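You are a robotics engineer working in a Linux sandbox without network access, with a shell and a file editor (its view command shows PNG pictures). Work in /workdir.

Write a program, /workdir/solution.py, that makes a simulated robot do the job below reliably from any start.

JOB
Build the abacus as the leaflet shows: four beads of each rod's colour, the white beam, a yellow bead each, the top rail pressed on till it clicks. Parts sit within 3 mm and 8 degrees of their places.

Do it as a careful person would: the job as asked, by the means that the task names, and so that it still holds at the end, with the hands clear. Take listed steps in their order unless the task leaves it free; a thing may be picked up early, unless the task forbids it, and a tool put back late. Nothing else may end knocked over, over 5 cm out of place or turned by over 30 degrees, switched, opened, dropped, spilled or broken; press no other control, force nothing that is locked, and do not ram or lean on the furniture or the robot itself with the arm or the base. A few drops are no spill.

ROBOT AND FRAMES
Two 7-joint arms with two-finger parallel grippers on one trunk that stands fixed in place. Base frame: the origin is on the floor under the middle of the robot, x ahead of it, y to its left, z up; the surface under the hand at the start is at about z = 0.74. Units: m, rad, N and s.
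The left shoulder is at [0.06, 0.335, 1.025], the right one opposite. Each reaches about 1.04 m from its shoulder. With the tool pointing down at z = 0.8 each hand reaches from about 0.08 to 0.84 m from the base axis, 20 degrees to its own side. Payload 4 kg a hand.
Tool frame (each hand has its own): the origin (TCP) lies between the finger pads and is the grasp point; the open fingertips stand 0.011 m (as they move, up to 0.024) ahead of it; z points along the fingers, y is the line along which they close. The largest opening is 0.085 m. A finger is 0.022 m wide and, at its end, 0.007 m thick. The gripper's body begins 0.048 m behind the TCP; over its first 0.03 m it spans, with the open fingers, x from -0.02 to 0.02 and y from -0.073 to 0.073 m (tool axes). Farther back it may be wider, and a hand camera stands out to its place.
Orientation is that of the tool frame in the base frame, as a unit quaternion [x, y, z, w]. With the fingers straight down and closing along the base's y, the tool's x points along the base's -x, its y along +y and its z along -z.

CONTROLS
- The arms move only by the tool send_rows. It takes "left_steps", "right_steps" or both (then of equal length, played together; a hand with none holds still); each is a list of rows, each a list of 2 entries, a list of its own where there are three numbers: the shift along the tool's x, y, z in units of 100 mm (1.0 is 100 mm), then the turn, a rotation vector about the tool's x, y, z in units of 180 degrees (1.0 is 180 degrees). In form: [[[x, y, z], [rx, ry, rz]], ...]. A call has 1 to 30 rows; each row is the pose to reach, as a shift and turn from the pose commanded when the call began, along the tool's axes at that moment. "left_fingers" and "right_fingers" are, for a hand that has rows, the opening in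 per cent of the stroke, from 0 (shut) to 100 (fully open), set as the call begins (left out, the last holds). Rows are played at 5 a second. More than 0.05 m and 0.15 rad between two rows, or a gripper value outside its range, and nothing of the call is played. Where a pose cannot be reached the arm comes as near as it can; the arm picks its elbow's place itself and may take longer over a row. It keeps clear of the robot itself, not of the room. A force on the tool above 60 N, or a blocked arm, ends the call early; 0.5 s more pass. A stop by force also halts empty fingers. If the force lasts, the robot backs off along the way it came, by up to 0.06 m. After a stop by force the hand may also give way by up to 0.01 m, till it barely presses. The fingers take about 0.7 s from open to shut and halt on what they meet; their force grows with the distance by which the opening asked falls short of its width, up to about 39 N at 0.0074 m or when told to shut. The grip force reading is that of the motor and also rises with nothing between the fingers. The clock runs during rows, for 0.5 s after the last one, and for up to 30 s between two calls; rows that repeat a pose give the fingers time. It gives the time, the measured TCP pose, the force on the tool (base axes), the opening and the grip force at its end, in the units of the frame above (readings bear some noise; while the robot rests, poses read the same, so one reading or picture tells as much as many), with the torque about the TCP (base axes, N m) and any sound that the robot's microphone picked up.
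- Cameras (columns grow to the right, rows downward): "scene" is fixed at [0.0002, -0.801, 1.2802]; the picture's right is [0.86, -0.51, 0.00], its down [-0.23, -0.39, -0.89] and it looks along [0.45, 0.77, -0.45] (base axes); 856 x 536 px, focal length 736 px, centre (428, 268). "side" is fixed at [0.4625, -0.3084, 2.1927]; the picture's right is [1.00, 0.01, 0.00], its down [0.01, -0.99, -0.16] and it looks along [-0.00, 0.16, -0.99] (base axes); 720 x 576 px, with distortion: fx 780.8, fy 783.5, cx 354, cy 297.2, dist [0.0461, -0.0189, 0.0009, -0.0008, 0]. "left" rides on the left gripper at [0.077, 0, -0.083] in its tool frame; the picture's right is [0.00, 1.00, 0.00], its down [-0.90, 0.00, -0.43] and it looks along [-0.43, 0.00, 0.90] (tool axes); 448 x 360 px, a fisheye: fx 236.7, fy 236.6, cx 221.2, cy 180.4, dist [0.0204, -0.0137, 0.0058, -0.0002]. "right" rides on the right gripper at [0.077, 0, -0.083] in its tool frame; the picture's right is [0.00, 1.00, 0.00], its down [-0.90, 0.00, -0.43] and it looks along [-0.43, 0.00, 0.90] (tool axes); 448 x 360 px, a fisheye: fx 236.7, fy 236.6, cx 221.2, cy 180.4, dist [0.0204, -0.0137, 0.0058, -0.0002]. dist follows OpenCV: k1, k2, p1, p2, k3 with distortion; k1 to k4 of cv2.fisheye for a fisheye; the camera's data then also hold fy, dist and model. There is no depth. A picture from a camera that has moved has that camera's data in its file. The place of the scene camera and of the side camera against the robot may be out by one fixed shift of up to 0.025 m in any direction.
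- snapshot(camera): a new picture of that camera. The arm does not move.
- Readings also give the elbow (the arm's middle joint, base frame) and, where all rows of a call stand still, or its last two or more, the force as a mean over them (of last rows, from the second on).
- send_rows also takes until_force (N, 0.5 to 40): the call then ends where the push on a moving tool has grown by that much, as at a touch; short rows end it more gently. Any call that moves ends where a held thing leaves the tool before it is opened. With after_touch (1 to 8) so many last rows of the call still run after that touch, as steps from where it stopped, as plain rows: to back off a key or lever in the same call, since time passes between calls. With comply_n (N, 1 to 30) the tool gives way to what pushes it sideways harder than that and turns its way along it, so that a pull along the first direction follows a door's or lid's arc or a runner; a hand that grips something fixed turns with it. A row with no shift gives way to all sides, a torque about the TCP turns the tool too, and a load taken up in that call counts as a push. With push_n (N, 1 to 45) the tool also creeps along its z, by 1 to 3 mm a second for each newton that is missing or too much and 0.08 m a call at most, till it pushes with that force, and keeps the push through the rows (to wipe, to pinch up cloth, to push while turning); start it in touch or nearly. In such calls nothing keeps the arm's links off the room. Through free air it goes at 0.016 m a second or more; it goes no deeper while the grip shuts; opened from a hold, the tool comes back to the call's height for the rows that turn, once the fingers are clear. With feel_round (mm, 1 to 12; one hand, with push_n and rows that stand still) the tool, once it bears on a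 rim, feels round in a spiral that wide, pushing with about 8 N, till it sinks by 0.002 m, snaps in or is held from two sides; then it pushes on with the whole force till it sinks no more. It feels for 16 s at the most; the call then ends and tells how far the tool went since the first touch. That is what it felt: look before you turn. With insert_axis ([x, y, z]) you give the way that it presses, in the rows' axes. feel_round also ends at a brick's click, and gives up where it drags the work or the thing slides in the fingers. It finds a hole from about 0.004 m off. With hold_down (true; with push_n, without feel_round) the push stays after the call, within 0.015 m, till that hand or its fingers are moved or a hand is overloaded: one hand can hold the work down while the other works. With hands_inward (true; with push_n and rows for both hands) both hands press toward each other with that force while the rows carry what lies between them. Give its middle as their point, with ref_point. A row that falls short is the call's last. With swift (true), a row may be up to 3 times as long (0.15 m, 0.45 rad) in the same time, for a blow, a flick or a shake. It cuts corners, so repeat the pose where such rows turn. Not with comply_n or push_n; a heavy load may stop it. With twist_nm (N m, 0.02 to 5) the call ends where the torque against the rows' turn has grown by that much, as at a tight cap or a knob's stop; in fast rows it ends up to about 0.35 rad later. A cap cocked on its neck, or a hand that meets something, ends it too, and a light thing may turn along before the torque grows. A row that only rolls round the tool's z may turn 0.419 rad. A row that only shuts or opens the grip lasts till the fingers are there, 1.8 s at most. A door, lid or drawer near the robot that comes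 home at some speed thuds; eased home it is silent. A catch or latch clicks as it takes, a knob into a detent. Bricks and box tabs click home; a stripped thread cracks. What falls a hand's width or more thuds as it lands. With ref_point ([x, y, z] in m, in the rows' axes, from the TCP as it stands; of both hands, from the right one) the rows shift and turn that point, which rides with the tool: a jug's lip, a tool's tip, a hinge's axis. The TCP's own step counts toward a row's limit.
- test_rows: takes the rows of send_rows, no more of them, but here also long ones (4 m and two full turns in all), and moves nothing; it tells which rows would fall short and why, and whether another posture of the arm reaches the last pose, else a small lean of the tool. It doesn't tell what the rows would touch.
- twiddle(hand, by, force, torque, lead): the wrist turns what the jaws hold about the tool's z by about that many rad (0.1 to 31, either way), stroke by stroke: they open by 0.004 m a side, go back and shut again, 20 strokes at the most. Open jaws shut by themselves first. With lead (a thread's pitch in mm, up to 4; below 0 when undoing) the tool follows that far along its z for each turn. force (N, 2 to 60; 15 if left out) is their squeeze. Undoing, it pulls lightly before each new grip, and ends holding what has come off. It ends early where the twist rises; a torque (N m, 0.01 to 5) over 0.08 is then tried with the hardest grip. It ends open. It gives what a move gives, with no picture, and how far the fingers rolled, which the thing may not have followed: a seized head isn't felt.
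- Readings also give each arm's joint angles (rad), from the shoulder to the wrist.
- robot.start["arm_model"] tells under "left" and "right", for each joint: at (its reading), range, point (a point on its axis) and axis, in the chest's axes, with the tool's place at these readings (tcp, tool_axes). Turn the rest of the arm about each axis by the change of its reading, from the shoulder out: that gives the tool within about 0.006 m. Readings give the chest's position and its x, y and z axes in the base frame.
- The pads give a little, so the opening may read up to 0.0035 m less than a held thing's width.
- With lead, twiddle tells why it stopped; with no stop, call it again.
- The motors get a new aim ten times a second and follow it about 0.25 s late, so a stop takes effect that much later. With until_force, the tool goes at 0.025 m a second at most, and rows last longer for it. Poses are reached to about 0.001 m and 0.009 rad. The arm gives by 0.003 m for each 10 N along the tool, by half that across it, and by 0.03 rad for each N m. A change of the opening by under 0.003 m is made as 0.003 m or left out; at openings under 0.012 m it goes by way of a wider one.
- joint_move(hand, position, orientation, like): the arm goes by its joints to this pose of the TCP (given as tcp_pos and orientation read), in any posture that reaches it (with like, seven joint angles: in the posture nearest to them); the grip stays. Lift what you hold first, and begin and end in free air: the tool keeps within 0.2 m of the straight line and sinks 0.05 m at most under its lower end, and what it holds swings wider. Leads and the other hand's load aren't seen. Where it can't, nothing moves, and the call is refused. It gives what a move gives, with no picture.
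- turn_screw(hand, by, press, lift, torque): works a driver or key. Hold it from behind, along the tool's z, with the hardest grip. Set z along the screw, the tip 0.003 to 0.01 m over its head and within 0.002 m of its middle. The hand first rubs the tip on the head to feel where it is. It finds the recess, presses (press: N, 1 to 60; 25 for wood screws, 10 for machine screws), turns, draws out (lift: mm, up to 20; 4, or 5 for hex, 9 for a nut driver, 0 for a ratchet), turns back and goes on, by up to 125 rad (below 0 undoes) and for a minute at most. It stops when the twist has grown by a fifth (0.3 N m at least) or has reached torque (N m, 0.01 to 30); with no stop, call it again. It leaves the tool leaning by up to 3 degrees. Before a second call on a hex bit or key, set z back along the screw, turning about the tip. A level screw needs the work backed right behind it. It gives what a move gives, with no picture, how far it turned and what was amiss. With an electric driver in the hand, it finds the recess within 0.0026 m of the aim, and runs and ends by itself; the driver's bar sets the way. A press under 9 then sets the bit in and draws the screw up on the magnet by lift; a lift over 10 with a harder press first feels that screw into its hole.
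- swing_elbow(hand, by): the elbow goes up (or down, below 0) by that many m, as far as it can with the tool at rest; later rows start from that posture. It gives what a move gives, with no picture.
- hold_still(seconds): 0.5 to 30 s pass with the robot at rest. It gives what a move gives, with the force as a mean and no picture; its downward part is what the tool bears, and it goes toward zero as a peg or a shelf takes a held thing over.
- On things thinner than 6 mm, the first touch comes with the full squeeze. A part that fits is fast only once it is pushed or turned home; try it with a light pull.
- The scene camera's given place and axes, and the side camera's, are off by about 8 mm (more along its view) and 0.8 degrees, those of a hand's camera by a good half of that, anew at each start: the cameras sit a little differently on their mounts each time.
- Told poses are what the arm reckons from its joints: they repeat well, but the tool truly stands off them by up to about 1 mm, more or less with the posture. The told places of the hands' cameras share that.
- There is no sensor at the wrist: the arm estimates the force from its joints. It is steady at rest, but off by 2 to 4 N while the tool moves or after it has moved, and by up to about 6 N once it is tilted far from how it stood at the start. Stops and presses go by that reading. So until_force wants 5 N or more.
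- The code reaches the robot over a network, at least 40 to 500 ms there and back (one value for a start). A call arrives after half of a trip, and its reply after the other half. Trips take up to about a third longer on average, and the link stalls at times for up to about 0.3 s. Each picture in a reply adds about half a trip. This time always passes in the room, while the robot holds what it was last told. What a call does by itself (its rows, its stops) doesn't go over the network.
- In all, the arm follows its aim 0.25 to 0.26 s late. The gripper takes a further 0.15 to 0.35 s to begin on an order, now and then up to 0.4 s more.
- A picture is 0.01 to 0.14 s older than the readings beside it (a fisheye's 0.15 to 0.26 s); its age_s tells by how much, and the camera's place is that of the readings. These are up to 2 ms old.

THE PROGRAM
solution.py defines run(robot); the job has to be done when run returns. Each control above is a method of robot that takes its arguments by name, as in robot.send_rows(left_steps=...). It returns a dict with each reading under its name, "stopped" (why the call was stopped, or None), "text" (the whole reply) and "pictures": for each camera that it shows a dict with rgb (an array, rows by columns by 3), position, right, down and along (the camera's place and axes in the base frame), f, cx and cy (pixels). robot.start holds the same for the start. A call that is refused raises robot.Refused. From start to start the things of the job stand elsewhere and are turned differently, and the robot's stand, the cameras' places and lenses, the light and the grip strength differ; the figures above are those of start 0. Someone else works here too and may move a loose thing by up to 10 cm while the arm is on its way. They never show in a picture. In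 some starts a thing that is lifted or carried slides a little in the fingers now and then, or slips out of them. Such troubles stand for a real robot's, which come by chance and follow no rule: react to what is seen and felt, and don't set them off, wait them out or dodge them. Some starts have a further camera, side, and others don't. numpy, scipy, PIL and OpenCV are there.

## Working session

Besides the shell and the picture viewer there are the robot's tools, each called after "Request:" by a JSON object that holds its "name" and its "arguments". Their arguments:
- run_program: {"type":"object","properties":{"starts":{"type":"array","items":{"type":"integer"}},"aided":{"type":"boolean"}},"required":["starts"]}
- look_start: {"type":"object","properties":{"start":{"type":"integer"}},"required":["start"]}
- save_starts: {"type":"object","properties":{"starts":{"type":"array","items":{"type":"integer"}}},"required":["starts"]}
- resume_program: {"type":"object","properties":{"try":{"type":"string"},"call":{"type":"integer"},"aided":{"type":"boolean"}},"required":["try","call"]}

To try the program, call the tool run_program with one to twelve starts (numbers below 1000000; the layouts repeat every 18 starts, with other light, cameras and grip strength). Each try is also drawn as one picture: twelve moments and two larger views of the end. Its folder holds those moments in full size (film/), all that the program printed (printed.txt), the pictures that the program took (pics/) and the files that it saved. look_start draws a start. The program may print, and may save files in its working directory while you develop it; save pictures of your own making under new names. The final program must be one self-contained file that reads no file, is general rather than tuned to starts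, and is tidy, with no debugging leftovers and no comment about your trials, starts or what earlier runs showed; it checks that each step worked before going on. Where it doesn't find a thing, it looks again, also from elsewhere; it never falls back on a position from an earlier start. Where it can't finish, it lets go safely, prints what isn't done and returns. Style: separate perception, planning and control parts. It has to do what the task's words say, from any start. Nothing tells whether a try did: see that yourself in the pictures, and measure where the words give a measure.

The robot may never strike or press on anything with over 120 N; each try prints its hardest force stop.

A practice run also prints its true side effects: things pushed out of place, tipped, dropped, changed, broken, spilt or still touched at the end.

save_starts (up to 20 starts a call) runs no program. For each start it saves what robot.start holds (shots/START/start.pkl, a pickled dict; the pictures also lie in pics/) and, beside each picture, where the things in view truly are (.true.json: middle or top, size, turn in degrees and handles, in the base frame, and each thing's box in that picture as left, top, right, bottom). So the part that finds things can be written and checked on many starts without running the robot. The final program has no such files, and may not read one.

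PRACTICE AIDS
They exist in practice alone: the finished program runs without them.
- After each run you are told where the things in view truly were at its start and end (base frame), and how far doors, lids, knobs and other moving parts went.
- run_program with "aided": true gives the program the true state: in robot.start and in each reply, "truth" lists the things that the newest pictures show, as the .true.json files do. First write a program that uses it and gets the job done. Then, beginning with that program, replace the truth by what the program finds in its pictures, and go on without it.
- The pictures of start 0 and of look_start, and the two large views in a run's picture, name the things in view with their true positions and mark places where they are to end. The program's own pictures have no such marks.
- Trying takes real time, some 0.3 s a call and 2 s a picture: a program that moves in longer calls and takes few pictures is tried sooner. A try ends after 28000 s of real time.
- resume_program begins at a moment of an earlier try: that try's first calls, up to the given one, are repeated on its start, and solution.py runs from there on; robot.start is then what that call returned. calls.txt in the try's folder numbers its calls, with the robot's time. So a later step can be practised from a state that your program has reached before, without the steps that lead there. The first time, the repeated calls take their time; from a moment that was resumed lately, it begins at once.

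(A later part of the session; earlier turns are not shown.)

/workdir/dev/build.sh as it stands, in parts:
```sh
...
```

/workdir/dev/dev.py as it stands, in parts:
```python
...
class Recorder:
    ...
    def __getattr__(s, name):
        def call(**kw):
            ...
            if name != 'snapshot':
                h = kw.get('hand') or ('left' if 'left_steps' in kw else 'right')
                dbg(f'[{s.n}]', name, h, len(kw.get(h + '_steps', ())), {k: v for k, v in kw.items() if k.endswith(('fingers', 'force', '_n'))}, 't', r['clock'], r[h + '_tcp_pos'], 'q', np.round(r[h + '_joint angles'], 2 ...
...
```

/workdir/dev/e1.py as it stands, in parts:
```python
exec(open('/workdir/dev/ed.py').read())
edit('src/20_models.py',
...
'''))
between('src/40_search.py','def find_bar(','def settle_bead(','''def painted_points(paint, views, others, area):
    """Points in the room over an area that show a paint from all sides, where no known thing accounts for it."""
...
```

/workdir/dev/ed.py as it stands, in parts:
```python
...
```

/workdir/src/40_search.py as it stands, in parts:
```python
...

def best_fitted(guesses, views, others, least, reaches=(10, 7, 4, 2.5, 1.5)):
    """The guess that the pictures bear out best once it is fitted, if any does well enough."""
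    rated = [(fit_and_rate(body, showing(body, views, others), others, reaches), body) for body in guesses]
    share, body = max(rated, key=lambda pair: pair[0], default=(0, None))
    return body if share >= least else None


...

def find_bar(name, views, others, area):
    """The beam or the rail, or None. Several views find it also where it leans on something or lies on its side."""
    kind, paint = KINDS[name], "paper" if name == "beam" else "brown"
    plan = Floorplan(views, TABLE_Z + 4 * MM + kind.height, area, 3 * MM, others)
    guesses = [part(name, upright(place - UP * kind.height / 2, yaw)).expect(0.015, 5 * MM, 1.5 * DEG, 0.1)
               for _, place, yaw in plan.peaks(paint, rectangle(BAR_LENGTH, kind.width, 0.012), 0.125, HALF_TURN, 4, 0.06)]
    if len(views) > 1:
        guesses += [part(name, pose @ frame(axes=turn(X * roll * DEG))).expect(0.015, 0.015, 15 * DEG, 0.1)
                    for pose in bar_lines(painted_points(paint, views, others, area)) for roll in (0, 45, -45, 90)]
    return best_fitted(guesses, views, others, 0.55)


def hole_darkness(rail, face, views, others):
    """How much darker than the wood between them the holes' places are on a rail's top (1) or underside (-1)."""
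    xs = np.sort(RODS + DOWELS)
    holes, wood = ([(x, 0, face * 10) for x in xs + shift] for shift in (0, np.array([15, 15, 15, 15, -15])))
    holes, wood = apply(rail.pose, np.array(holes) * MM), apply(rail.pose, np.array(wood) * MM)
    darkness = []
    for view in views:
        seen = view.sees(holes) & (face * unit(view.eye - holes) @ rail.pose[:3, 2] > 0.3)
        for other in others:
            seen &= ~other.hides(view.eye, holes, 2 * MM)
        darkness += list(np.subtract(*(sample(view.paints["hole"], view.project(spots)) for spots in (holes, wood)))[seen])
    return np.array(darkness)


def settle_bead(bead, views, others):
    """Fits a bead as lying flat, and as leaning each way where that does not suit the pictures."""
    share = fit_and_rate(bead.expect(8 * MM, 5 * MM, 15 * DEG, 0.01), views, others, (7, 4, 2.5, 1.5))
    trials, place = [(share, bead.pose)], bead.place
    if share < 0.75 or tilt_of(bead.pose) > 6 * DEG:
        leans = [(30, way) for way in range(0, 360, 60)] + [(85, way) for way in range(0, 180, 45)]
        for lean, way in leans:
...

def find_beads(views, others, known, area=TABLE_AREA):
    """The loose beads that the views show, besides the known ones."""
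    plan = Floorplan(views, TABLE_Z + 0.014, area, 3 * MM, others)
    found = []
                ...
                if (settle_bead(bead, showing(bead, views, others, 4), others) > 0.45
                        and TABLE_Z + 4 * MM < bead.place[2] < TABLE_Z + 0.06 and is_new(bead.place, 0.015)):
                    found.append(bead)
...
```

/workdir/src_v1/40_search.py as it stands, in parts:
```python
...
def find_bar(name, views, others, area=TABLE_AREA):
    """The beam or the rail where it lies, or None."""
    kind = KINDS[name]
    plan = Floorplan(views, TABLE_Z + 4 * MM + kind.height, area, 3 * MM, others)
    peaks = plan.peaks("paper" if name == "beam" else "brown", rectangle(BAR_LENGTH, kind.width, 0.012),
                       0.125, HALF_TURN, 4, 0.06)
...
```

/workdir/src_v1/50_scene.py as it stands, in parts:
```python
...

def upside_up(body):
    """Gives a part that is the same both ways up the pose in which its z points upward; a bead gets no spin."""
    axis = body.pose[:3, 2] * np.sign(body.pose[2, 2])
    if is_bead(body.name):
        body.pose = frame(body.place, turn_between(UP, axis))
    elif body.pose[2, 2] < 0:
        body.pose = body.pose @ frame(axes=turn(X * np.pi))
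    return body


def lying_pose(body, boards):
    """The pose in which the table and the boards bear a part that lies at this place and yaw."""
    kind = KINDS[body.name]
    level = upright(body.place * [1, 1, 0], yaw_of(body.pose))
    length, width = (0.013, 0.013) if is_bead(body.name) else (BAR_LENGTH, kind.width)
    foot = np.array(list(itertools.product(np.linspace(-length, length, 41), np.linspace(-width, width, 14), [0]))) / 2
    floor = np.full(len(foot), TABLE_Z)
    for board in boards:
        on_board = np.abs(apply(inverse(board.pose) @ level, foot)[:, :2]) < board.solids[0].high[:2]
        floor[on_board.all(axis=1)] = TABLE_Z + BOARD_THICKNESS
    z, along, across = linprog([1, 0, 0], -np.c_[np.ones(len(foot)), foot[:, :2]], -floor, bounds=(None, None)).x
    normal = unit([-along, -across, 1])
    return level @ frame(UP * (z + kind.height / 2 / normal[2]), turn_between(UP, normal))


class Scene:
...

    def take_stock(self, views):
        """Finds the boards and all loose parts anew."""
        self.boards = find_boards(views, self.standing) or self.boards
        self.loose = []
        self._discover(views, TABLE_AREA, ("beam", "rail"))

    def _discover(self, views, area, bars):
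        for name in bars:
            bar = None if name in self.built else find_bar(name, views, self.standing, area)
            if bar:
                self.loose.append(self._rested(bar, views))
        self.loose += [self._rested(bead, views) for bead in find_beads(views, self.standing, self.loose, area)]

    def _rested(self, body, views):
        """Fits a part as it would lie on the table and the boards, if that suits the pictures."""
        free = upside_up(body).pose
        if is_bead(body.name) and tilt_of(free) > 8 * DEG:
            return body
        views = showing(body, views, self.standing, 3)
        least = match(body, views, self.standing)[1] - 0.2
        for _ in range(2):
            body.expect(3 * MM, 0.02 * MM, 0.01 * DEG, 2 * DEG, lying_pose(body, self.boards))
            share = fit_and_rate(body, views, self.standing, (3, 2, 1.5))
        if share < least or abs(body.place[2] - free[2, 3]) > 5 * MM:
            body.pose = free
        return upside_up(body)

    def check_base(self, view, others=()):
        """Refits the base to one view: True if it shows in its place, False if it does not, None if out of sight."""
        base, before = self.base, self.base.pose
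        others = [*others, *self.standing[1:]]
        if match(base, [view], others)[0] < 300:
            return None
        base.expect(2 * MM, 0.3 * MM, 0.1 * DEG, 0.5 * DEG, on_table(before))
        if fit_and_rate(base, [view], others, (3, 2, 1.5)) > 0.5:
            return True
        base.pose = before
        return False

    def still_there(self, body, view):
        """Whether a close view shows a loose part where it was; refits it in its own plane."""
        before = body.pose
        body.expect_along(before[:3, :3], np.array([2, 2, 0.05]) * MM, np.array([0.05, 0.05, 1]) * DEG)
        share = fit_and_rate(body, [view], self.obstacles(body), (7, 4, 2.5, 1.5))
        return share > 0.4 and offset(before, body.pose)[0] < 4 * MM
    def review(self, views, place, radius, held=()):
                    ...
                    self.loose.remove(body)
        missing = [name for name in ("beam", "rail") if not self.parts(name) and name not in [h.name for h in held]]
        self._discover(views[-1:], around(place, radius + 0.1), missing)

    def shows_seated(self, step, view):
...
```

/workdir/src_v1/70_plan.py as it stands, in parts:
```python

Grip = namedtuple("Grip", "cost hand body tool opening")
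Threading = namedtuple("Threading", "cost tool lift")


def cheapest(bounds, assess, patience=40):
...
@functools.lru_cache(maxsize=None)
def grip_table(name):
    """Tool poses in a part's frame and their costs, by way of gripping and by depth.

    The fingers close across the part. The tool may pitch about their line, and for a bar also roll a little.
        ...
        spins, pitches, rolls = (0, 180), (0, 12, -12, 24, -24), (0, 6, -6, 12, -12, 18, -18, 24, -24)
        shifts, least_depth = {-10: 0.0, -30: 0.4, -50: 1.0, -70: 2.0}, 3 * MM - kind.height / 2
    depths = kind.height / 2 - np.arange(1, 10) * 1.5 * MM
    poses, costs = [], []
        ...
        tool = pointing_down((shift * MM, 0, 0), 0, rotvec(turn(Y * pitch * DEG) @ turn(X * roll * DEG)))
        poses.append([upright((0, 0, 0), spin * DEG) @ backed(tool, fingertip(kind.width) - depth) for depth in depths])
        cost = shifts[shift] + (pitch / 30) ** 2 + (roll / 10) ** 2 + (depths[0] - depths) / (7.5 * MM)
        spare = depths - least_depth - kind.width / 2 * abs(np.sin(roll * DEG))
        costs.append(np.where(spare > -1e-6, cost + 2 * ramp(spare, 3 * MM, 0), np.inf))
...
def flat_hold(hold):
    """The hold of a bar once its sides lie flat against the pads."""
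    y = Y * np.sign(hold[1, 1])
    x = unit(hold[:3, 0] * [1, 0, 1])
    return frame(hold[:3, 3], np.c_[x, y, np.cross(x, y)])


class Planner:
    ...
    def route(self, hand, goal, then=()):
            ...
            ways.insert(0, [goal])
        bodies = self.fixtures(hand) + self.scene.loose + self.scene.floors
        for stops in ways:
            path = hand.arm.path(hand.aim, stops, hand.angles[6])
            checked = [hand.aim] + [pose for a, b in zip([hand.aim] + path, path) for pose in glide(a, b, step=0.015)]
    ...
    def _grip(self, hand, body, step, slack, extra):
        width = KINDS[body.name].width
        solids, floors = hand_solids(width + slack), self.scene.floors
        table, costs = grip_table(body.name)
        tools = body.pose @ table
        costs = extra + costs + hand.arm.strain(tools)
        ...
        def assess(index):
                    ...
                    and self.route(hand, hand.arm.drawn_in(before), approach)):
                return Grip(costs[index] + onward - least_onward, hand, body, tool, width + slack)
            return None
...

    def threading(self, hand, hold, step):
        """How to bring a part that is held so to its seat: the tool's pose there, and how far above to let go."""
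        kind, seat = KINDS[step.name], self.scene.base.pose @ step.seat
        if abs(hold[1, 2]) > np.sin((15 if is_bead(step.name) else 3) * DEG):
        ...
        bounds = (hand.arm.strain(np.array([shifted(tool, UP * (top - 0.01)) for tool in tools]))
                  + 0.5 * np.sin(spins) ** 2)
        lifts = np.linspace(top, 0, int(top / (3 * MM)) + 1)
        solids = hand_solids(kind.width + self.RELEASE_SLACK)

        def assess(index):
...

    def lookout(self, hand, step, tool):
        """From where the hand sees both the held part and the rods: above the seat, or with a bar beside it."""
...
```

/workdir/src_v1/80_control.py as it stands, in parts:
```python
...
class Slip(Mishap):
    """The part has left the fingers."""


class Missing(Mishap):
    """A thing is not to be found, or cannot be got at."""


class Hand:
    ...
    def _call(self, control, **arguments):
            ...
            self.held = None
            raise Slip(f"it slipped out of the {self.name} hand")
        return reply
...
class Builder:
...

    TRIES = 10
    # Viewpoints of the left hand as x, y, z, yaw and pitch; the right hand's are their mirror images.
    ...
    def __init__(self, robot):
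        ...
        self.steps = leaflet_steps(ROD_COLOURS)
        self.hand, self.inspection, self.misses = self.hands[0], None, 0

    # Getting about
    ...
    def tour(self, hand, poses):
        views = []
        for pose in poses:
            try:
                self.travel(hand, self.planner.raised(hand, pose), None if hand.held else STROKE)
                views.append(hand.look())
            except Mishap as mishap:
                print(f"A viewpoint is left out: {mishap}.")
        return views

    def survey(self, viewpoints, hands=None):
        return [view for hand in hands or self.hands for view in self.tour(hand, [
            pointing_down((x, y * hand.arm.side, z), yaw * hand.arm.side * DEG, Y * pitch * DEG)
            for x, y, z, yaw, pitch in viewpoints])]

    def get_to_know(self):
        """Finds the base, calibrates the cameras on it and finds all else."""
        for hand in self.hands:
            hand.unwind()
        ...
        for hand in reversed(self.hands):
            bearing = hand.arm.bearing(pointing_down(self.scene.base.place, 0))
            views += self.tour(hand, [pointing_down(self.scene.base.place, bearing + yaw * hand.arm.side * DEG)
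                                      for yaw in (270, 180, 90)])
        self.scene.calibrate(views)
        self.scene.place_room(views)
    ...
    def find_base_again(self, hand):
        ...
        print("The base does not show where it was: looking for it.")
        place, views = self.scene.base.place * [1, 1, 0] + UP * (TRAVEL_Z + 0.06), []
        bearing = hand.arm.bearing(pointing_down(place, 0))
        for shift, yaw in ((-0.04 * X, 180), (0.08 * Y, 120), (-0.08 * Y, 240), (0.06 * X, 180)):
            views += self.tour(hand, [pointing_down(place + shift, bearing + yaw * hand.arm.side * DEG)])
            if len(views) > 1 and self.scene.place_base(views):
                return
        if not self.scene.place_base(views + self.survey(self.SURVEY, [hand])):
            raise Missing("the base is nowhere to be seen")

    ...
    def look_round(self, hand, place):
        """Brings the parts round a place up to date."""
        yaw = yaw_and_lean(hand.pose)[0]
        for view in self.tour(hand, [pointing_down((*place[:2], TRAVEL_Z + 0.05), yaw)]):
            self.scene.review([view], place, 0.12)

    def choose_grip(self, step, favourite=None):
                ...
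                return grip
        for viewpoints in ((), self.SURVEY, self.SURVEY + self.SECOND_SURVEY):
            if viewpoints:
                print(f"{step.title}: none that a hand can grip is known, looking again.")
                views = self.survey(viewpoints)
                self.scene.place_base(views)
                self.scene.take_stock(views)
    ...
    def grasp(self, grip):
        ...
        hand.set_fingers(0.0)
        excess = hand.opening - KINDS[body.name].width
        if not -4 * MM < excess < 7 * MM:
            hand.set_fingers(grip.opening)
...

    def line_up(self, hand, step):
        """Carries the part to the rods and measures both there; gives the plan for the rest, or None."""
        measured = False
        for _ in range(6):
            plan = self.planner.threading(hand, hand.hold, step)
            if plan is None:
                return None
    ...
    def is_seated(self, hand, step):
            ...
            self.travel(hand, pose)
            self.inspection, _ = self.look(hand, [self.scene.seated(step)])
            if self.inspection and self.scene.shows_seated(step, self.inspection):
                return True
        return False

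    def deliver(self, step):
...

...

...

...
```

View /workdir/dev/a.png

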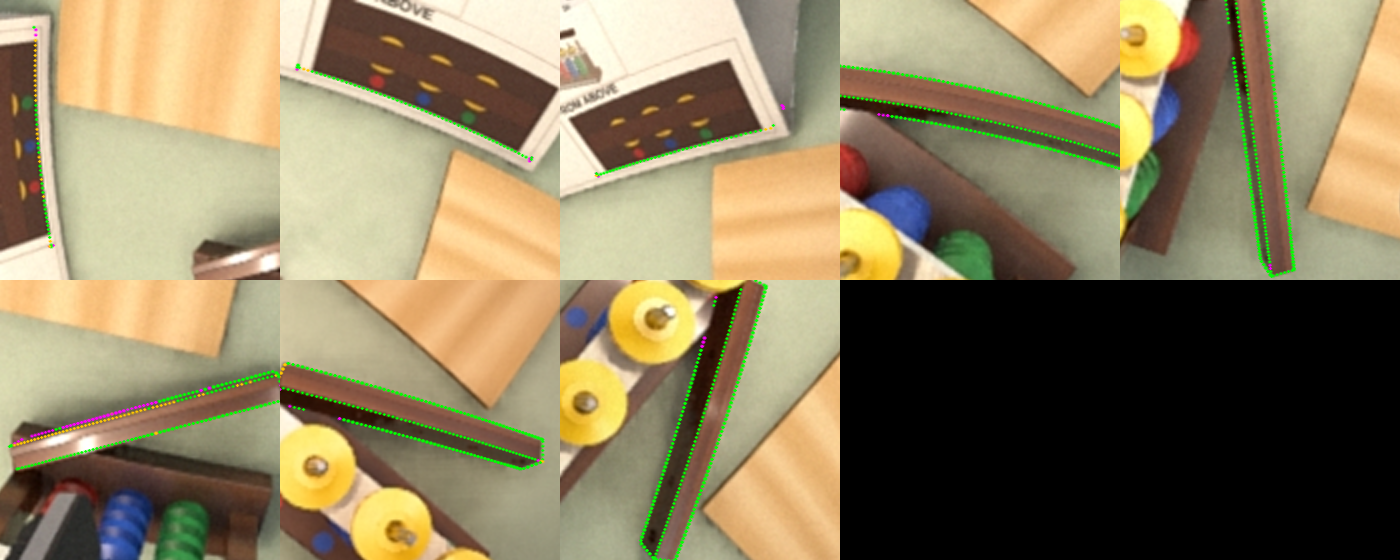

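```bash
cd /workdir && cat > dev/e2.py <<'E'
exec(open('/workdir/dev/ed.py').read())
between('src/40_search.py','def find_bar(','def settle_bead(','''def find_bar(name, views, others, area):
    """The beam or the rail, or None. Several views find it also where it leans on something or lies on its side."""
    kind, paint = KINDS[name], "paper" if name == "beam" else "brown"
    plan = Floorplan(views, TABLE_Z + 4 * MM + kind.height, area, 3 * MM, others)
    peaks = plan.peaks(paint, rectangle(BAR_LENGTH, kind.width, 0.012), 0.125, HALF_TURN, 4, 0.06)
    guesses = [part(name, upright(place - UP * kind.height / 2, yaw)).expect(0.015, 5 * MM, 1.5 * DEG, 0.1)
               for _, place, yaw in peaks]
    if len(views) > 1:
        guesses += [part(name, pose @ frame(axes=turn(X * roll * DEG))).expect(0.015, 0.015, 15 * DEG, 0.1)
                    for pose in bar_lines(painted_points(paint, views, others, area)) for roll in (0, 45, -45, 90)]

    def has_room(bar):
        return lowest(bar.bulk, bar.pose) > TABLE_Z - 8 * MM and clearance(bar.bulk, [bar.pose], others)[0] > -4 * MM

    return best_fitted(guesses, views, others, 0.55, possible=has_room)


def holes_show(rail, face, views, others):
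    """How clearly holes show in a rail's top (1) or underside (-1); middling where that face is out of sight."""
    spots = [apply(rail.pose, np.array([(x + beside, 0, face * 9) for x in RODS + DOWELS]) * MM)
             for beside in (0, -9, 9)]
    contrasts = [0.2, 0.2]
    for view in views:
        seen = view.sees(spots[0]) & (face * unit(view.eye - spots[0]) @ rail.pose[:3, 2] > 0.3)
        for other in others:
            seen &= ~other.hides(view.eye, spots[0], 2 * MM)
        hole, before, after = (sample(view.paints["hole"], view.project(points)) for points in spots)
        contrasts += list((hole - np.maximum(before, after)).clip(0, 0.8)[seen])
    return np.mean(contrasts)


''')
edit('src/40_search.py',
('''def best_fitted(guesses, views, others, least, reaches=(10, 7, 4, 2.5, 1.5)):
    """The guess that the pictures bear out best once it is fitted, if any does well enough."""
    rated = [(fit_and_rate(body, showing(body, views, others), others, reaches), body) for body in guesses]
    share, body = max(rated, key=lambda pair: pair[0], default=(0, None))
    return body if share >= least else None
''','''def best_fitted(guesses, views, others, least, reaches=(10, 7, 4, 2.5, 1.5), possible=bool):
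    """The guess that the pictures bear out best once it is fitted, if any is possible and does well enough."""
    rated = [(fit_and_rate(body, showing(body, views, others), others, reaches), body) for body in guesses]
    rated = [(share, body) for share, body in rated if share >= least and possible(body)]
    return max(rated, key=lambda pair: pair[0], default=(0, None))[1]
'''),
('''def find_beads(views, others, known, area=TABLE_AREA):
    """The loose beads that the views show, besides the known ones."""
    plan = Floorplan(views, TABLE_Z + 0.014, area, 3 * MM, others)''',
'''def find_beads(views, others, known, area=TABLE_AREA, floor=TABLE_Z):
    """The loose beads that the views show on or near a floor, besides the known ones."""
    plan = Floorplan(views, floor + 0.014, area, 3 * MM, others)'''),
('TABLE_Z + 4 * MM < bead.place[2] < TABLE_Z + 0.06','floor + 4 * MM < bead.place[2] < floor + 0.06'))
between('src/40_search.py','def upside_up(',None,'''def upside_up(body):
    """Gives a part that is the same both ways up the pose in which its z points upward; a bead gets no spin."""
    if is_bead(body.name):
        body.pose = frame(body.place, turn_between(UP, body.pose[:3, 2] * np.sign(body.pose[2, 2])))
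    elif body.name == "beam" and body.pose[2, 2] < 0:
        body.pose = body.pose @ SIDES[2]
    return body


def lying_pose(body, boards):
    """The pose in which the table and the boards bear a part that lies at this place and yaw, with this side up."""
    side = side_facing(body.name, body.pose)
    width, height = section(body.name, side)
    level = upright(body.place * [1, 1, 0], yaw_of(body.pose))
    length, width = (0.013, 0.013) if is_bead(body.name) else (BAR_LENGTH, width)
    foot = np.array(list(itertools.product(np.linspace(-length, length, 41), np.linspace(-width, width, 14), [0]))) / 2
    floor = np.full(len(foot), TABLE_Z)
    for board in boards:
        on_board = np.abs(apply(inverse(board.pose) @ level, foot)[:, :2]) < board.solids[0].high[:2]
        floor[on_board.all(axis=1)] = TABLE_Z + BOARD_THICKNESS
    z, along, across = linprog([1, 0, 0], -np.c_[np.ones(len(foot)), foot[:, :2]], -floor, bounds=(None, None)).x
    normal = unit([-along, -across, 1])
    return level @ frame(UP * (z + height / 2 / normal[2]), turn_between(UP, normal)) @ inverse(SIDES[side])
''')

between('src/50_scene.py','    def take_stock(','    def check_base(','''    def take_stock(self, views):
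        """Finds the boards and all loose parts anew."""
        self.boards = find_boards(views, self.standing) or self.boards
        self.loose = []
        self._discover(views, TABLE_AREA)

    def search(self, views, place, radius):
        """Finds the loose parts round a place anew."""
        self.loose = [body for body in self.loose if flat_distance(body.place, place) > radius]
        self._discover(views, around(place, radius + 0.1))

    def _discover(self, views, area, held=()):
        """Adds the parts that show in an area; with several views also the beads that lie on the base or the beam."""
        for name in ("beam", "rail"):
            if name not in self.built + [body.name for body in self.loose + list(held)]:
                bar = find_bar(name, views, self.standing, area)
                self.loose += [self._rested(bar, views)] if bar else []
        floors = [(area, TABLE_Z)]
        if len(views) > 1 and self.built:
            tops = [PLATE_TOP] + [POST_TOP + KINDS["beam"].height] * ("beam" in self.built)
            floors += [(around(self.base.place, 0.13), TABLE_Z + top) for top in tops]
        for area, floor in floors:
            beads = find_beads(views, self.standing, self.loose, area, floor)
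            self.loose += [self._rested(bead, views) for bead in beads]

    def _rested(self, body, views):
        """Fits a part as it would lie on the table and the boards, if that suits the pictures.

        The rail's pose is turned so that its holes are in its underside.
        """
        free = upside_up(body).pose
        if is_bead(body.name) and tilt_of(free) > 8 * DEG:
            return body
        nearest = showing(body, views, self.standing, 3)
        least = match(body, nearest, self.standing)[1] - 0.2
        for _ in range(2):
            body.expect(3 * MM, 0.02 * MM, 0.01 * DEG, 2 * DEG, lying_pose(body, self.boards))
            share = fit_and_rate(body, nearest, self.standing, (3, 2, 1.5))
        if share < least or abs(body.place[2] - free[2, 3]) > 5 * MM:
            body.pose = free
        if body.name == "rail":
            top, underside = (holes_show(body, face, views, self.standing) for face in (1, -1))
            if top > underside + 0.05:
                body.pose = body.pose @ SIDES[2]
        return upside_up(body)

''')
edit('src/50_scene.py',
('''        body.expect_along(before[:3, :3], np.array([2, 2, 0.05]) * MM, np.array([0.05, 0.05, 1]) * DEG)
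''','''        axes = (before @ SIDES[side_facing(body.name, before, -view.hand.pose[:3, 2])])[:3, :3]
        body.expect_along(axes, np.array([2, 2, 0.05]) * MM, np.array([0.05, 0.05, 1]) * DEG)
'''),
('''        missing = [name for name in ("beam", "rail") if not self.parts(name) and name not in [h.name for h in held]]
        self._discover(views[-1:], around(place, radius + 0.1), missing)
''','''        self._discover(views[-1:], around(place, radius + 0.1), held)
'''))

edit('src/70_plan.py',
('''Threading = namedtuple("Threading", "cost tool lift")
''','''Threading = namedtuple("Threading", "cost tool lift")
Handover = namedtuple("Handover", "cost offer taking opening")
'''),
('''def grip_table(name):
    """Tool poses in a part's frame and their costs, by way of gripping and by depth.
''','''def grip_table(name, side=0):
    """Tool poses in a part's frame that grip it from one side, and their costs, by way of gripping and by depth.
'''),
('''    kind = KINDS[name]
    if is_bead(name):
        spins, pitches, rolls = range''','''    width, height = section(name, side)
    if is_bead(name):
        spins, pitches, rolls = range'''),
('''        shifts, least_depth = {-10: 0.0, -30: 0.4, -50: 1.0, -70: 2.0}, 3 * MM - kind.height / 2
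    depths = kind.height / 2 -''','''        shifts = {-10: 0.0, -30: 0.4, -50: 1.0, -70: 2.0, -85: 4.0, 40: 3.0, 75: 4.0}
        least_depth = 3 * MM - height / 2
    depths = height / 2 -'''),
('''        poses.append([upright((0, 0, 0), spin * DEG) @ backed(tool, fingertip(kind.width) - depth) for depth in depths])
''','''        poses.append([spun(SIDES[side], spin * DEG) @ backed(tool, fingertip(width) - depth) for depth in depths])
'''),
('least_depth - kind.width / 2 * abs','least_depth - width / 2 * abs'),
('''    y = Y * np.sign(hold[1, 1])
    x = unit(hold[:3, 0] * [1, 0, 1])
    return frame(hold[:3, 3], np.c_[x, y, np.cross(x, y)])
''','''    across = hold[:3, np.abs(hold[1, :3]).argmax()]
    return frame(hold[:3, 3], turn_between(across * np.sign(across[1]), Y) @ hold[:3, :3])
'''),
('''        bodies = self.fixtures(hand) + self.scene.loose + self.scene.floors
''','''        bodies = self.fixtures(hand) + self.scene.loose + self.scene.floors
        bodies += [Body("hand", other.solids(), other.pose) for other in self.hands if other is not hand and other.held]
'''),
('''        width = KINDS[body.name].width
        solids, floors = hand_solids(width + slack), self.scene.floors
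        table, costs = grip_table(body.name)
''','''        side = side_facing(body.name, body.pose)
        width = section(body.name, side)[0]
        solids, floors = hand_solids(width + slack), self.scene.floors
        table, costs = grip_table(body.name, side)
'''),
('hand, body, tool, width + slack)','hand, body, tool, width, width + slack)'),
('"cost hand body tool opening"','"cost hand body tool width opening"'),
('"cost offer taking opening"','"cost offer taking width"'),
('''    def threading(self, hand, hold, step):
        """How to bring a part that is held so to its seat: the tool's pose there, and how far above to let go."""
''','''    def threading(self, hand, hold, step, like=None):
        """How to bring a part that is held so to its seat: the tool's pose there, and how far above to let go.

        Given an earlier plan to be like, it keeps to that unless another is clearly better.
        """
'''),
('''                  + 0.5 * np.sin(spins) ** 2)
''','''                  + 0.5 * np.sin(spins) ** 2)
        if like:
            bounds += [0.5 * (offset(tool, like.tool)[1] > 8 * DEG) for tool in tools]
'''),
('''    def lookout(self''','''    def handover(self, giver, taker):
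        """How a bar is turned by a quarter toward its top: the giver's pose, and the taker's in the bar's frame."""
        name, options = giver.held, []
        offers = [pointing_down((0.42, y, TRAVEL_Z + 0.04), yaw * DEG, X * roll * DEG)
                  for y in (-0.2, 0.0) for yaw in range(0, 360, 20) for roll in (45, -45)]
        for side in (1, 3) if side_facing(name, giver.hold, -UP) == 2 else (0,):
            table, costs = grip_table(name, side)
            takings, costs = table[np.arange(len(table)), costs.argmin(1)], costs.min(1)
            for offer in offers:
                tools = offer @ giver.hold @ takings
                spread = (taker.arm.wrist(tools) + taker.arm.shoulder - giver.arm.wrist(offer) - giver.arm.shoulder)
                apart = (taker.arm.side * spread[:, 1] > 0.3) & (np.abs(tools[:, :3, 3] - offer[:3, 3]) @ np.abs(offer[:3, 0]) > 0.07)
                totals = np.where(apart, costs + giver.arm.strain(offer) + taker.arm.strain(tools), np.inf)
                options.append(Handover(totals.min(), offer, takings[totals.argmin()], section(name, side)[0]))

        def assess(index):
            option = options[index]
            tool = option.offer @ giver.hold @ option.taking
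            approach = glide(backed(tool, APPROACH), tool, step=0.01)
            offering = Body("hand", hand_solids(STROKE / 2), option.offer)
            if (clearance(hand_solids(STROKE / 2), approach, [offering] + self.scene.standing).min() > 0.015
                    and self.route(giver, option.offer)
                    and self.can_follow(taker, taker.arm.path(taker.aim, approach[:1], taker.angles[6]) + approach)):
                return option
            return None

        return cheapest([option.cost for option in options], assess)

    def lookout(self'''))

edit('src/80_control.py',
('''        self.hand, self.inspection, self.misses = self.hands[0], None, 0
''','''        self.hand, self.misses = self.hands[0], 0
'''),
('''        views = []
        for pose in poses:
            try:
                self.travel(hand, self.planner.raised(hand, pose), None if hand.held else STROKE)
                views.append(hand.look())
            except Mishap as mishap:
                print(f"A viewpoint is left out: {mishap}.")
        return views
''','''        views = []
        for pose in (self.planner.raised(hand, pose) for pose in poses):
            try:
                if np.isfinite(hand.arm.strain(pose)):
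                    self.travel(hand, pose, None if hand.held else STROKE)
                    views.append(hand.look())
            except Mishap as mishap:
                print(f"A viewpoint is left out: {mishap}.")
        return views

    def views_round(self, hand, place):
        """Pictures of a place from four sides."""
        place = place * [1, 1, 0] + UP * TRAVEL_Z
        bearing = hand.arm.bearing(pointing_down(place, 0))
        return self.tour(hand, [pointing_down(place - turn(UP * bearing) @ X * short, bearing + yaw * hand.arm.side * DEG)
                                for short, yaw in ((0.15, 180), (0, 270), (0, 180), (0, 90))])
'''),
('''            bearing = hand.arm.bearing(pointing_down(self.scene.base.place, 0))
            views += self.tour(hand, [pointing_down(self.scene.base.place, bearing + yaw * hand.arm.side * DEG)
                                      for yaw in (270, 180, 90)])
''','''            views += self.views_round(hand, self.scene.base.place)
'''),
('''        place, views = self.scene.base.place * [1, 1, 0] + UP * (TRAVEL_Z + 0.06), []
        bearing = hand.arm.bearing(pointing_down(place, 0))
        for shift, yaw in ((-0.04 * X, 180), (0.08 * Y, 120), (-0.08 * Y, 240), (0.06 * X, 180)):
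            views += self.tour(hand, [pointing_down(place + shift, bearing + yaw * hand.arm.side * DEG)])
            if len(views) > 1 and self.scene.place_base(views):
                return
        if not self.scene.place_base(views + self.survey(self.SURVEY, [hand])):
''','''        views = self.views_round(hand, self.scene.base.place)
        if not (self.scene.place_base(views) or self.scene.place_base(views + self.survey(self.SURVEY, [hand]))):
'''),
('''        """Brings the parts round a place up to date."""
        yaw = yaw_and_lean(hand.pose)[0]
        for view in self.tour(hand, [pointing_down((*place[:2], TRAVEL_Z + 0.05), yaw)]):
            self.scene.review([view], place, 0.12)
''','''        """Finds the parts round a place anew."""
        views = self.views_round(hand, place)
        if views:
            self.scene.search(views, place, 0.15)
'''),
('''        for viewpoints in ((), self.SURVEY, self.SURVEY + self.SECOND_SURVEY):
            if viewpoints:
                print(f"{step.title}: none that a hand can grip is known, looking again.")
                views = self.survey(viewpoints)
''','''        views = []
        for viewpoints in ((), self.SURVEY, self.SECOND_SURVEY):
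            if viewpoints:
                print(f"{step.title}: none that a hand can grip is known, looking again.")
                for hand in self.hands:
                    views += self.survey(viewpoints, [hand]) + self.views_round(hand, self.scene.base.place)
'''),
('''        excess = hand.opening - KINDS[body.name].width
''','''        excess = hand.opening - grip.width
'''),
('''    def line_up(self, hand, step):
        """Carries the part to the rods and measures both there; gives the plan for the rest, or None."""
        measured = False
        for _ in range(6):
            plan = self.planner.threading(hand, hand.hold, step)
''','''    def hand_over(self, giver):
        """Lets the other hand take a bar that is not held by its top."""
        taker = next(hand for hand in self.hands if hand is not giver)
        self.park(taker)
        plan = self.planner.handover(giver, taker)
        if plan is None:
            raise Mishap("the hands find no way to turn it over")
        self.go(giver, plan.offer)
        if self.look(giver)[0]:
            bar = part(giver.held, giver.pose @ giver.hold)
            grip = Grip(plan.cost, taker, bar, bar.pose @ plan.taking, plan.width, plan.width + 0.016)
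            before = backed(grip.tool, APPROACH)
            self.go(taker, before, grip.opening)
            try:
                self.grasp(grip)
            except Mishap:
                taker.move(before)
                raise
            giver.let_go()
            giver.move(backed(giver.aim, APPROACH))

    def line_up(self, hand, step):
        """Carries the part to the rods and measures both there; gives the plan for the rest, or None."""
        measured, plan = False, None
        for _ in range(6):
            plan = self.planner.threading(hand, hand.hold, step, plan)
'''),
('''            self.inspection, _ = self.look(hand, [self.scene.seated(step)])
            if self.inspection and self.scene.shows_seated(step, self.inspection):
''','''            view, _ = self.look(hand, [self.scene.seated(step)])
            if view and self.scene.shows_seated(step, view):
'''))
between('src/80_control.py','    def deliver(','    def build(','''    def deliver(self, step):
        """Takes a part to the step's rods, or a step nearer to a grip that allows it; tells whether it may be there."""
        hand = self.hand = next((hand for hand in self.hands if hand.held), None) or self.pick(step)
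        if side_facing(step.name, hand.hold, -UP):
            self.hand_over(hand)
            return False
        plan = self.line_up(hand, step)
        if plan is None:
            self.put_down(hand, step)
            return False
        hand.clicks = 0
        self.thread(hand, step, plan)
        return True

    def finish(self, step):
        """Makes sure that a delivered part is in its seat; where it is not, looks for it. Tells whether it is."""
        hand = self.hand
        for _ in range(3):
            if step.name == "rail":
                self.press_home(hand)
            if not self.is_seated(hand, step):
                print(f"{step.title}: it does not show in its seat.")
                self.look_round(hand, self.scene.seated(step).place)
                return False
            if step.name != "rail" or hand.clicks:
                return True
        raise Missing("it does not click")

    def do_step(self, step):
        """Brings one part to its seat; tells whether it is there."""
        self.misses, delivered, fell_at = 0, False, None
        for _ in range(self.TRIES):
            try:
                if fell_at is not None and not delivered:
                    self.look_round(self.hand, fell_at)
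                fell_at = None
                if delivered or self.deliver(step):
                    delivered = True
                    if self.finish(step):
                        return True
                    delivered = False
            except Slip as slip:
                print(f"{step.title}: {slip}.")
                self.hand, fell_at = slip.hand, slip.hand.pose[:3, 3]
                delivered = flat_distance(fell_at, self.scene.seated(step).place) < 0.03
            except Missing:
                if is_bead(step.name) and self.is_seated(self.hand, step):
                    return True
                raise
            except Mishap as mishap:
                print(f"{step.title}: {mishap}.")
        return False

''')
edit('src/80_control.py',
('''    """The part has left the fingers."""
''','''    """The part has left the fingers."""

    def __init__(self, hand):
        super().__init__(f"it slipped out of the {hand.name} hand")
        self.hand = hand
'''),
('raise Slip(f"it slipped out of the {self.name} hand")','raise Slip(self)'),
('TRIES = 10','TRIES = 14'))
E
python dev/e2.py && cat >> dev/dev.py <<'E'
_after(Scene, 'search', lambda r, s, v, p, *a: f'n={len(s.loose)} ' + '; '.join(f'{b.name} {_pose(b.pose)}' for b in s.loose if flat_distance(b.place, p) < 0.25))
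_after(Planner, 'handover', lambda p, *a: p and f'{p.cost:.2f} {_pose(p.offer)} taking {_pose(p.taking)}')
_after(globals(), 'holes_show', lambda r, b, f, v, o: f'{f} {r:.2f}')
E
cat > dev/t18.py <<'E'
exec(open('/workdir/dev/lib.py').read())
r=Run('011_start4'); ns=[n for n in r.snaps if n>348]; sc=r.scene(ns[0])
class R: start=r.start
b=Builder(R); b.scene=sc; b.planner.scene=sc
for h in b.hands:
    rep=dict(r.log[377][2]) 
    h.mount=r.mounts[h.name]
    l=next(l[2] for l in r.log[::-1] if l[0]!='snapshot'); h._read(l)
views=[r.view(n) for n in (370,372,374,376)]
t=time.process_time(); sc.search(views,np.array([0.605,-0.15,0.95]),0.15); print(time.process_time()-t,[(x.name,x.place,x.pose[:3,2]) for x in sc.loose])
rail=sc.loose[0]; print([holes_show(rail,f,views,sc.standing) for f in (1,-1)])
step=leaflet_steps(sc.dots)[-1]
for h in b.hands:
    t=time.process_time(); g=b.planner.grip(h,rail,step); print(h.name,time.process_time()-t,g and (g.cost,g.tool[:3,3],np.hstack(yaw_and_lean(g.tool))/DEG,(inverse(g.tool)@rail.pose)[:3,3]/MM,g.width))
for h in b.hands:
  for side in (1,2,3):
    for spin in (0,315):
      h.held='rail'; h.hold=inverse(grip_table('rail',side)[0][spin,5]); h.opening=section('rail',side)[0]
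      o=[x for x in b.hands if x is not h][0]; t=time.process_time()
      p=b.planner.handover(h,o); print(h.name,side,spin,side_facing('rail',h.hold,-UP),round(time.process_time()-t,1),p and (round(p.cost,2),p.offer[:3,3],np.hstack(yaw_and_lean(p.offer))/DEG,np.hstack(yaw_and_lean(p.offer@h.hold@p.taking))/DEG,p.taking[:3,3]/MM))
  h.held=None
E
python dev/t18.py
```

```text
Traceback (most recent call last):
  File "/workdir/dev/e2.py", line 53, in <module>
    between('src/40_search.py','def upside_up(',None,'''def upside_up(body):
    ~~~~~~~^^^^^^^^^^^^^^^^^^^^^^^^^^^^^^^^^^^^^^^^^^^^^^^^^^^^^^^^^^^^^^^^^
  File "<string>", line 8, in between
ValueError: substring not found
Traceback (most recent call last):
  File "/workdir/dev/t18.py", line 10, in <module>
    t=time.process_time(); sc.search(views,np.array([0.605,-0.15,0.95]),0.15); print(time.process_time()-t,[(x.name,x.place,x.pose[:3,2]) for x in sc.loose])
                           ^^^^^^^^^
AttributeError: 'Scene' object has no attribute 'search'
```

```bash
cd /workdir && grep -n "^def \|^class " src/50_scene.py | head; python - <<'E'
s=open('dev/e2.py').read()
i=s.index("between('src/40_search.py','def upside_up('")
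s="exec(open('/workdir/dev/ed.py').read())\n"+s[i:].replace("between('src/40_search.py','def upside_up(',None,","between('src/50_scene.py','def upside_up(','class Scene',").replace("@ inverse(SIDES[side])\n''')","@ inverse(SIDES[side])\n\n\n''')")
open('dev/e2.py','w').write(s)
E
python dev/e2.py && cat >> dev/dev.py <<'E'
_after(Scene, 'search', lambda r, s, v, p, *a: f'n={len(s.loose)} ' + '; '.join(f'{b.name} {_pose(b.pose)}' for b in s.loose if flat_distance(b.place, p) < 0.25))
_after(Planner, 'handover', lambda p, *a: p and f'{p.cost:.2f} {_pose(p.offer)} taking {_pose(p.taking)}')
_after(globals(), 'holes_show', lambda r, b, f, v, o: f'{f} {r:.2f}')
E
python dev/t18.py
```

```text
3:def on_table(pose):
7:def upside_up(body):
17:def lying_pose(body, boards):
32:class Scene:
4.878155695999999 [('rail', array([ 0.56, -0.12,  0.77]), array([ 0.47, -0.85, -0.24]))]
[np.float64(0.2), np.float64(0.38311291138331094)]
left 1.7796106569999992 (np.float64(5.931281470532743), array([ 0.55, -0.13,  0.78]), array([ 25.52,  -8.32, -19.07,   0.  ]), array([-9.78,  0.22, 15.02]), 0.018000000000000002)
right 2.2130176819999994 (np.float64(5.161843095618638), array([ 0.57, -0.12,  0.78]), array([-151.98,   13.87,    7.45,    0.  ]), array([-10.  ,  -0.  ,  12.95]), 0.018000000000000002)
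left 1 0 1 0.2 (np.float64(4.12), array([0.42, 0.  , 0.97]), array([140., -45.,   0.,   0.]), array([-40., -45.,   0.,   0.]), array([70.  , -0.  , 16.64]))
left 1 315 1 0.1 (np.float64(4.23), array([0.42, 0.  , 0.97]), array([40., 45.,  0.,  0.]), array([-140.,   45.,   -0.,    0.]), array([-70.  ,   0.  ,  16.64]))
left 2 0 2 0.2 (np.float64(4.23), array([0.42, 0.  , 0.97]), array([40., 45.,  0.,  0.]), array([-140.,   45.,   -0.,    0.]), array([70.  , 12.95,  0.  ]))
left 2 315 2 0.1 (np.float64(4.23), array([0.42, 0.  , 0.97]), array([40., 45.,  0.,  0.]), array([-140.,   45.,   -0.,    0.]), array([-70.  , -12.95,   0.  ]))
left 3 0 3 0.1 (np.float64(4.23), array([0.42, 0.  , 0.97]), array([40., 45.,  0.,  0.]), array([-140.,   45.,   -0.,    0.]), array([70.  , -0.  , 16.64]))
left 3 315 3 0.1 (np.float64(4.12), array([0.42, 0.  , 0.97]), array([140., -45.,   0.,   0.]), array([-40., -45.,   0.,   0.]), array([-70.  ,   0.  ,  16.64]))
right 1 0 1 0.1 (np.float64(4.23), array([0.42, 0.  , 0.97]), array([-40., -45.,   0.,   0.]), array([140., -45.,   0.,   0.]), array([70.  , -0.  , 16.64]))
right 1 315 1 0.1 (np.float64(4.12), array([0.42, 0.  , 0.97]), array([-140.,   45.,    0.,    0.]), array([40., 45., -0.,  0.]), array([-70.  ,   0.  ,  16.64]))
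right 2 0 2 0.1 (np.float64(4.23), array([0.42, 0.  , 0.97]), array([-40., -45.,   0.,   0.]), array([140., -45.,   0.,   0.]), array([ 70.  , -12.95,  -0.  ]))
right 2 315 2 0.1 (np.float64(4.23), array([0.42, 0.  , 0.97]), array([-40., -45.,   0.,   0.]), array([140., -45.,   0.,   0.]), array([-70.  ,  12.95,  -0.  ]))
right 3 0 3 0.1 (np.float64(4.12), array([0.42, 0.  , 0.97]), array([-140.,   45.,    0.,    0.]), array([40., 45., -0.,  0.]), array([70.  , -0.  , 16.64]))
right 3 315 3 0.1 (np.float64(4.23), array([0.42, 0.  , 0.97]), array([-40., -45.,   0.,   0.]), array([140., -45.,   0.,   0.]), array([-70.  ,   0.  ,  16.64]))
```

```bash
cd /workdir && cat > dev/mkresume.py <<'E'
"""mkresume.py RUN CALL [extra dev files]: builds a solution.py that goes on from that call of that run."""
import sys,base64,subprocess
exec(open('/workdir/dev/lib.py').read())
r=Run(sys.argv[1]); n=int(sys.argv[2]); st=dict(r.states[max(k for k in r.states if k<=n)])
last=next(l[2] for l in r.log[n::-1] if l[0]!='snapshot')
start={k:v for k,v in r.start.items() if k!='pictures'}
blob=base64.b64encode(pickle.dumps((start,st))).decode()
open('/workdir/dev/resume.py','w').write(f'''
import base64
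_START, _ST = pickle.loads(base64.b64decode("{blob}"))
def PRELUDE(self): pass
def _resumed(self):
    sc = self.scene; st = _ST; sc.dots = st['dots']; sc.wall.pose = st['wall']
    sc.base = Body('base', base_solids(sc.dots), st['base']); sc.leaflet = Body('leaflet', LEAFLET, st['leaflet'])
    self.steps = leaflet_steps(sc.dots)
    for _ in range(st['built']): sc.build_in(self.steps.pop(0))
    sc.boards = [Body('board', BOARD, p) for p in st['boards']]; sc.loose = [part(n, p) for n, p in st['loose']]
    for h in self.hands:
        h.mount.pose = st['mounts'][h.name]; h.held, h.hold = st['holds'][h.name]
        h._read(self.robot.hold_still(seconds=0.5))
    PRELUDE(self)
    while self.steps and self.do_step(self.steps[0]): self.scene.build_in(self.steps.pop(0))
Builder.build = _resumed
_rinit = Recorder.__init__
def _rnew(s, robot): _rinit(s, robot); s.start = _START; LOG[0] = ('start', {{}}, _START)
Recorder.__init__ = _rnew
''')
subprocess.run(['sh','/workdir/dev/build.sh','dev','resume']+sys.argv[3:])
E
sed -i "s/h = kw.get('hand') or ('left' if 'left_steps' in kw else 'right')/h = kw.get('hand') or ('left' if 'left_steps' in kw else 'right')/" dev/dev.py
cat > dev/p1.py <<'E'
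def PRELUDE(self):
    self.scene.loose = []; self.hand = self.hands[1]
    self.look_round(self.hand, self.hand.pose[:3, 3])
E
python dev/mkresume.py 011_start4 348 p1; sed -n 345,350p runs/011_start4/calls.txt | cut -c1-200; tail -5 dev/dev.py | cut -c1-100
```

```text
1983 solution.py
345 717.0 s snapshot
346 718.6 s send_rows
347 720.4 s send_rows
348 724.7 s send_rows
349 727.5 s send_rows
350 728.7 s send_rows
            for p in r.get('pictures', {}).values(): p['rgb'] = None
        pickle.dump(LOG, open('log.pkl', 'wb')); pickle.dump(STATES, open('states.pkl', 'wb'))
_after(Scene, 'search', lambda r, s, v, p, *a: f'n={len(s.loose)} ' + '; '.join(f'{b.name} {_pose(b.
_after(Planner, 'handover', lambda p, *a: p and f'{p.cost:.2f} {_pose(p.offer)} taking {_pose(p.taki
_after(globals(), 'holes_show', lambda r, b, f, v, o: f'{f} {r:.2f}')
```

Request:
{"name": "resume_program", "arguments": {"try": "runs/011_start4", "call": 348}}

```text
start 4: the program ran to its end; ended at 889 s after 107 calls; force stops 0; side effects: abacus rail is still touched; picture: runs/012_start4/film.png
truly, at the start (base frame, m): abacus base middle [0.561, -0.046, 0.824], turned -178.0 degrees; red bead middle [0.731, 0.106, 0.753], turned -109.0 degrees; red bead middle [0.792, 0.273, 0.757], turned 15.0 degrees; red bead middle [0.651, 0.273, 0.757], turned -11.0 degrees; red bead middle [0.596, -0.166, 0.753], turned -106.0 degrees; yellow bead middle [0.633, 0.334, 0.757], turned 140.0 degrees; blue bead middle [0.666, 0.12, 0.757], turned -19.0 degrees; blue bead middle [0.779, 0.377, 0.752], turned -71.0 degrees; blue bead middle [0.568, 0.312, 0.757], turned -76.0 degrees; blue bead middle [0.447, -0.193, 0.749], turned -126.0 degrees; yellow bead middle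 [0.401, 0.279, 0.749], turned 21.0 degrees; green bead middle [0.632, -0.295, 0.757], turned -90.0 degrees; green bead middle [0.46, 0.197, 0.749], turned 4.0 degrees; green bead middle [0.614, -0.361, 0.757], turned -54.0 degrees; green bead middle [0.376, -0.239, 0.749], turned -93.0 degrees; yellow bead middle [0.549, -0.236, 0.757], turned -44.0 degrees
truly, at the end (base frame, m): abacus base middle [0.561, -0.046, 0.824], turned -178.0 degrees; red bead middle [0.606, -0.045, 0.811], turned -49.0 degrees; red bead middle [0.606, -0.045, 0.793], turned 19.0 degrees; red bead middle [0.606, -0.045, 0.775], turned 74.0 degrees; red bead middle [0.606, -0.045, 0.829], turned 135.0 degrees; yellow bead middle [0.562, -0.046, 0.875], turned 142.0 degrees; blue bead middle [0.561, -0.047, 0.811], turned -21.0 degrees; blue bead middle [0.561, -0.046, 0.829], turned -124.0 degrees; blue bead middle [0.562, -0.046, 0.793], turned -74.0 degrees; blue bead middle [0.562, -0.046, 0.775], turned -124.0 degrees; yellow bead middle [0.516, -0.047, 0.875], turned 22.0 degrees; green bead middle [0.517, -0.048, 0.793], turned -85.0 degrees; green bead middle [0.516, -0.048, 0.829], turned 7.0 degrees; green bead middle [0.517, -0.048, 0.775], turned -52.0 degrees; green bead middle [0.517, -0.047, 0.811], turned -93.0 degrees; yellow bead middle [0.606, -0.045, 0.875], turned -43.0 degrees
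top rail: it does not show between the fingers.
top rail: the left hand finds no way to [0.49 0.05 0.96].
top rail: the left hand finds no way to [0.49 0.05 0.96].
top rail: the left hand finds no way to [0.49 0.05 0.96].
top rail: the left hand finds no way to [0.49 0.05 0.96].
top rail: the left hand finds no way to [0.49 0.05 0.96].
top rail: the left hand finds no way to [0.49 0.05 0.96].
top rail: the left hand finds no way to [0.49 0.05 0.96].
top rail: the left hand finds no way to [0.49 0.05 0.96].
top rail: the left hand finds no way to [0.49 0.05 0.96].
top rail: the left hand finds no way to [0.49 0.05 0.96].
top rail: the left hand finds no way to [0.49 0.05 0.96].
top rail: the left hand finds no way to [0.49 0.05 0.96].
The left hand stays where it is: there is no free spot to lay it on.
Not done: top rail.
```

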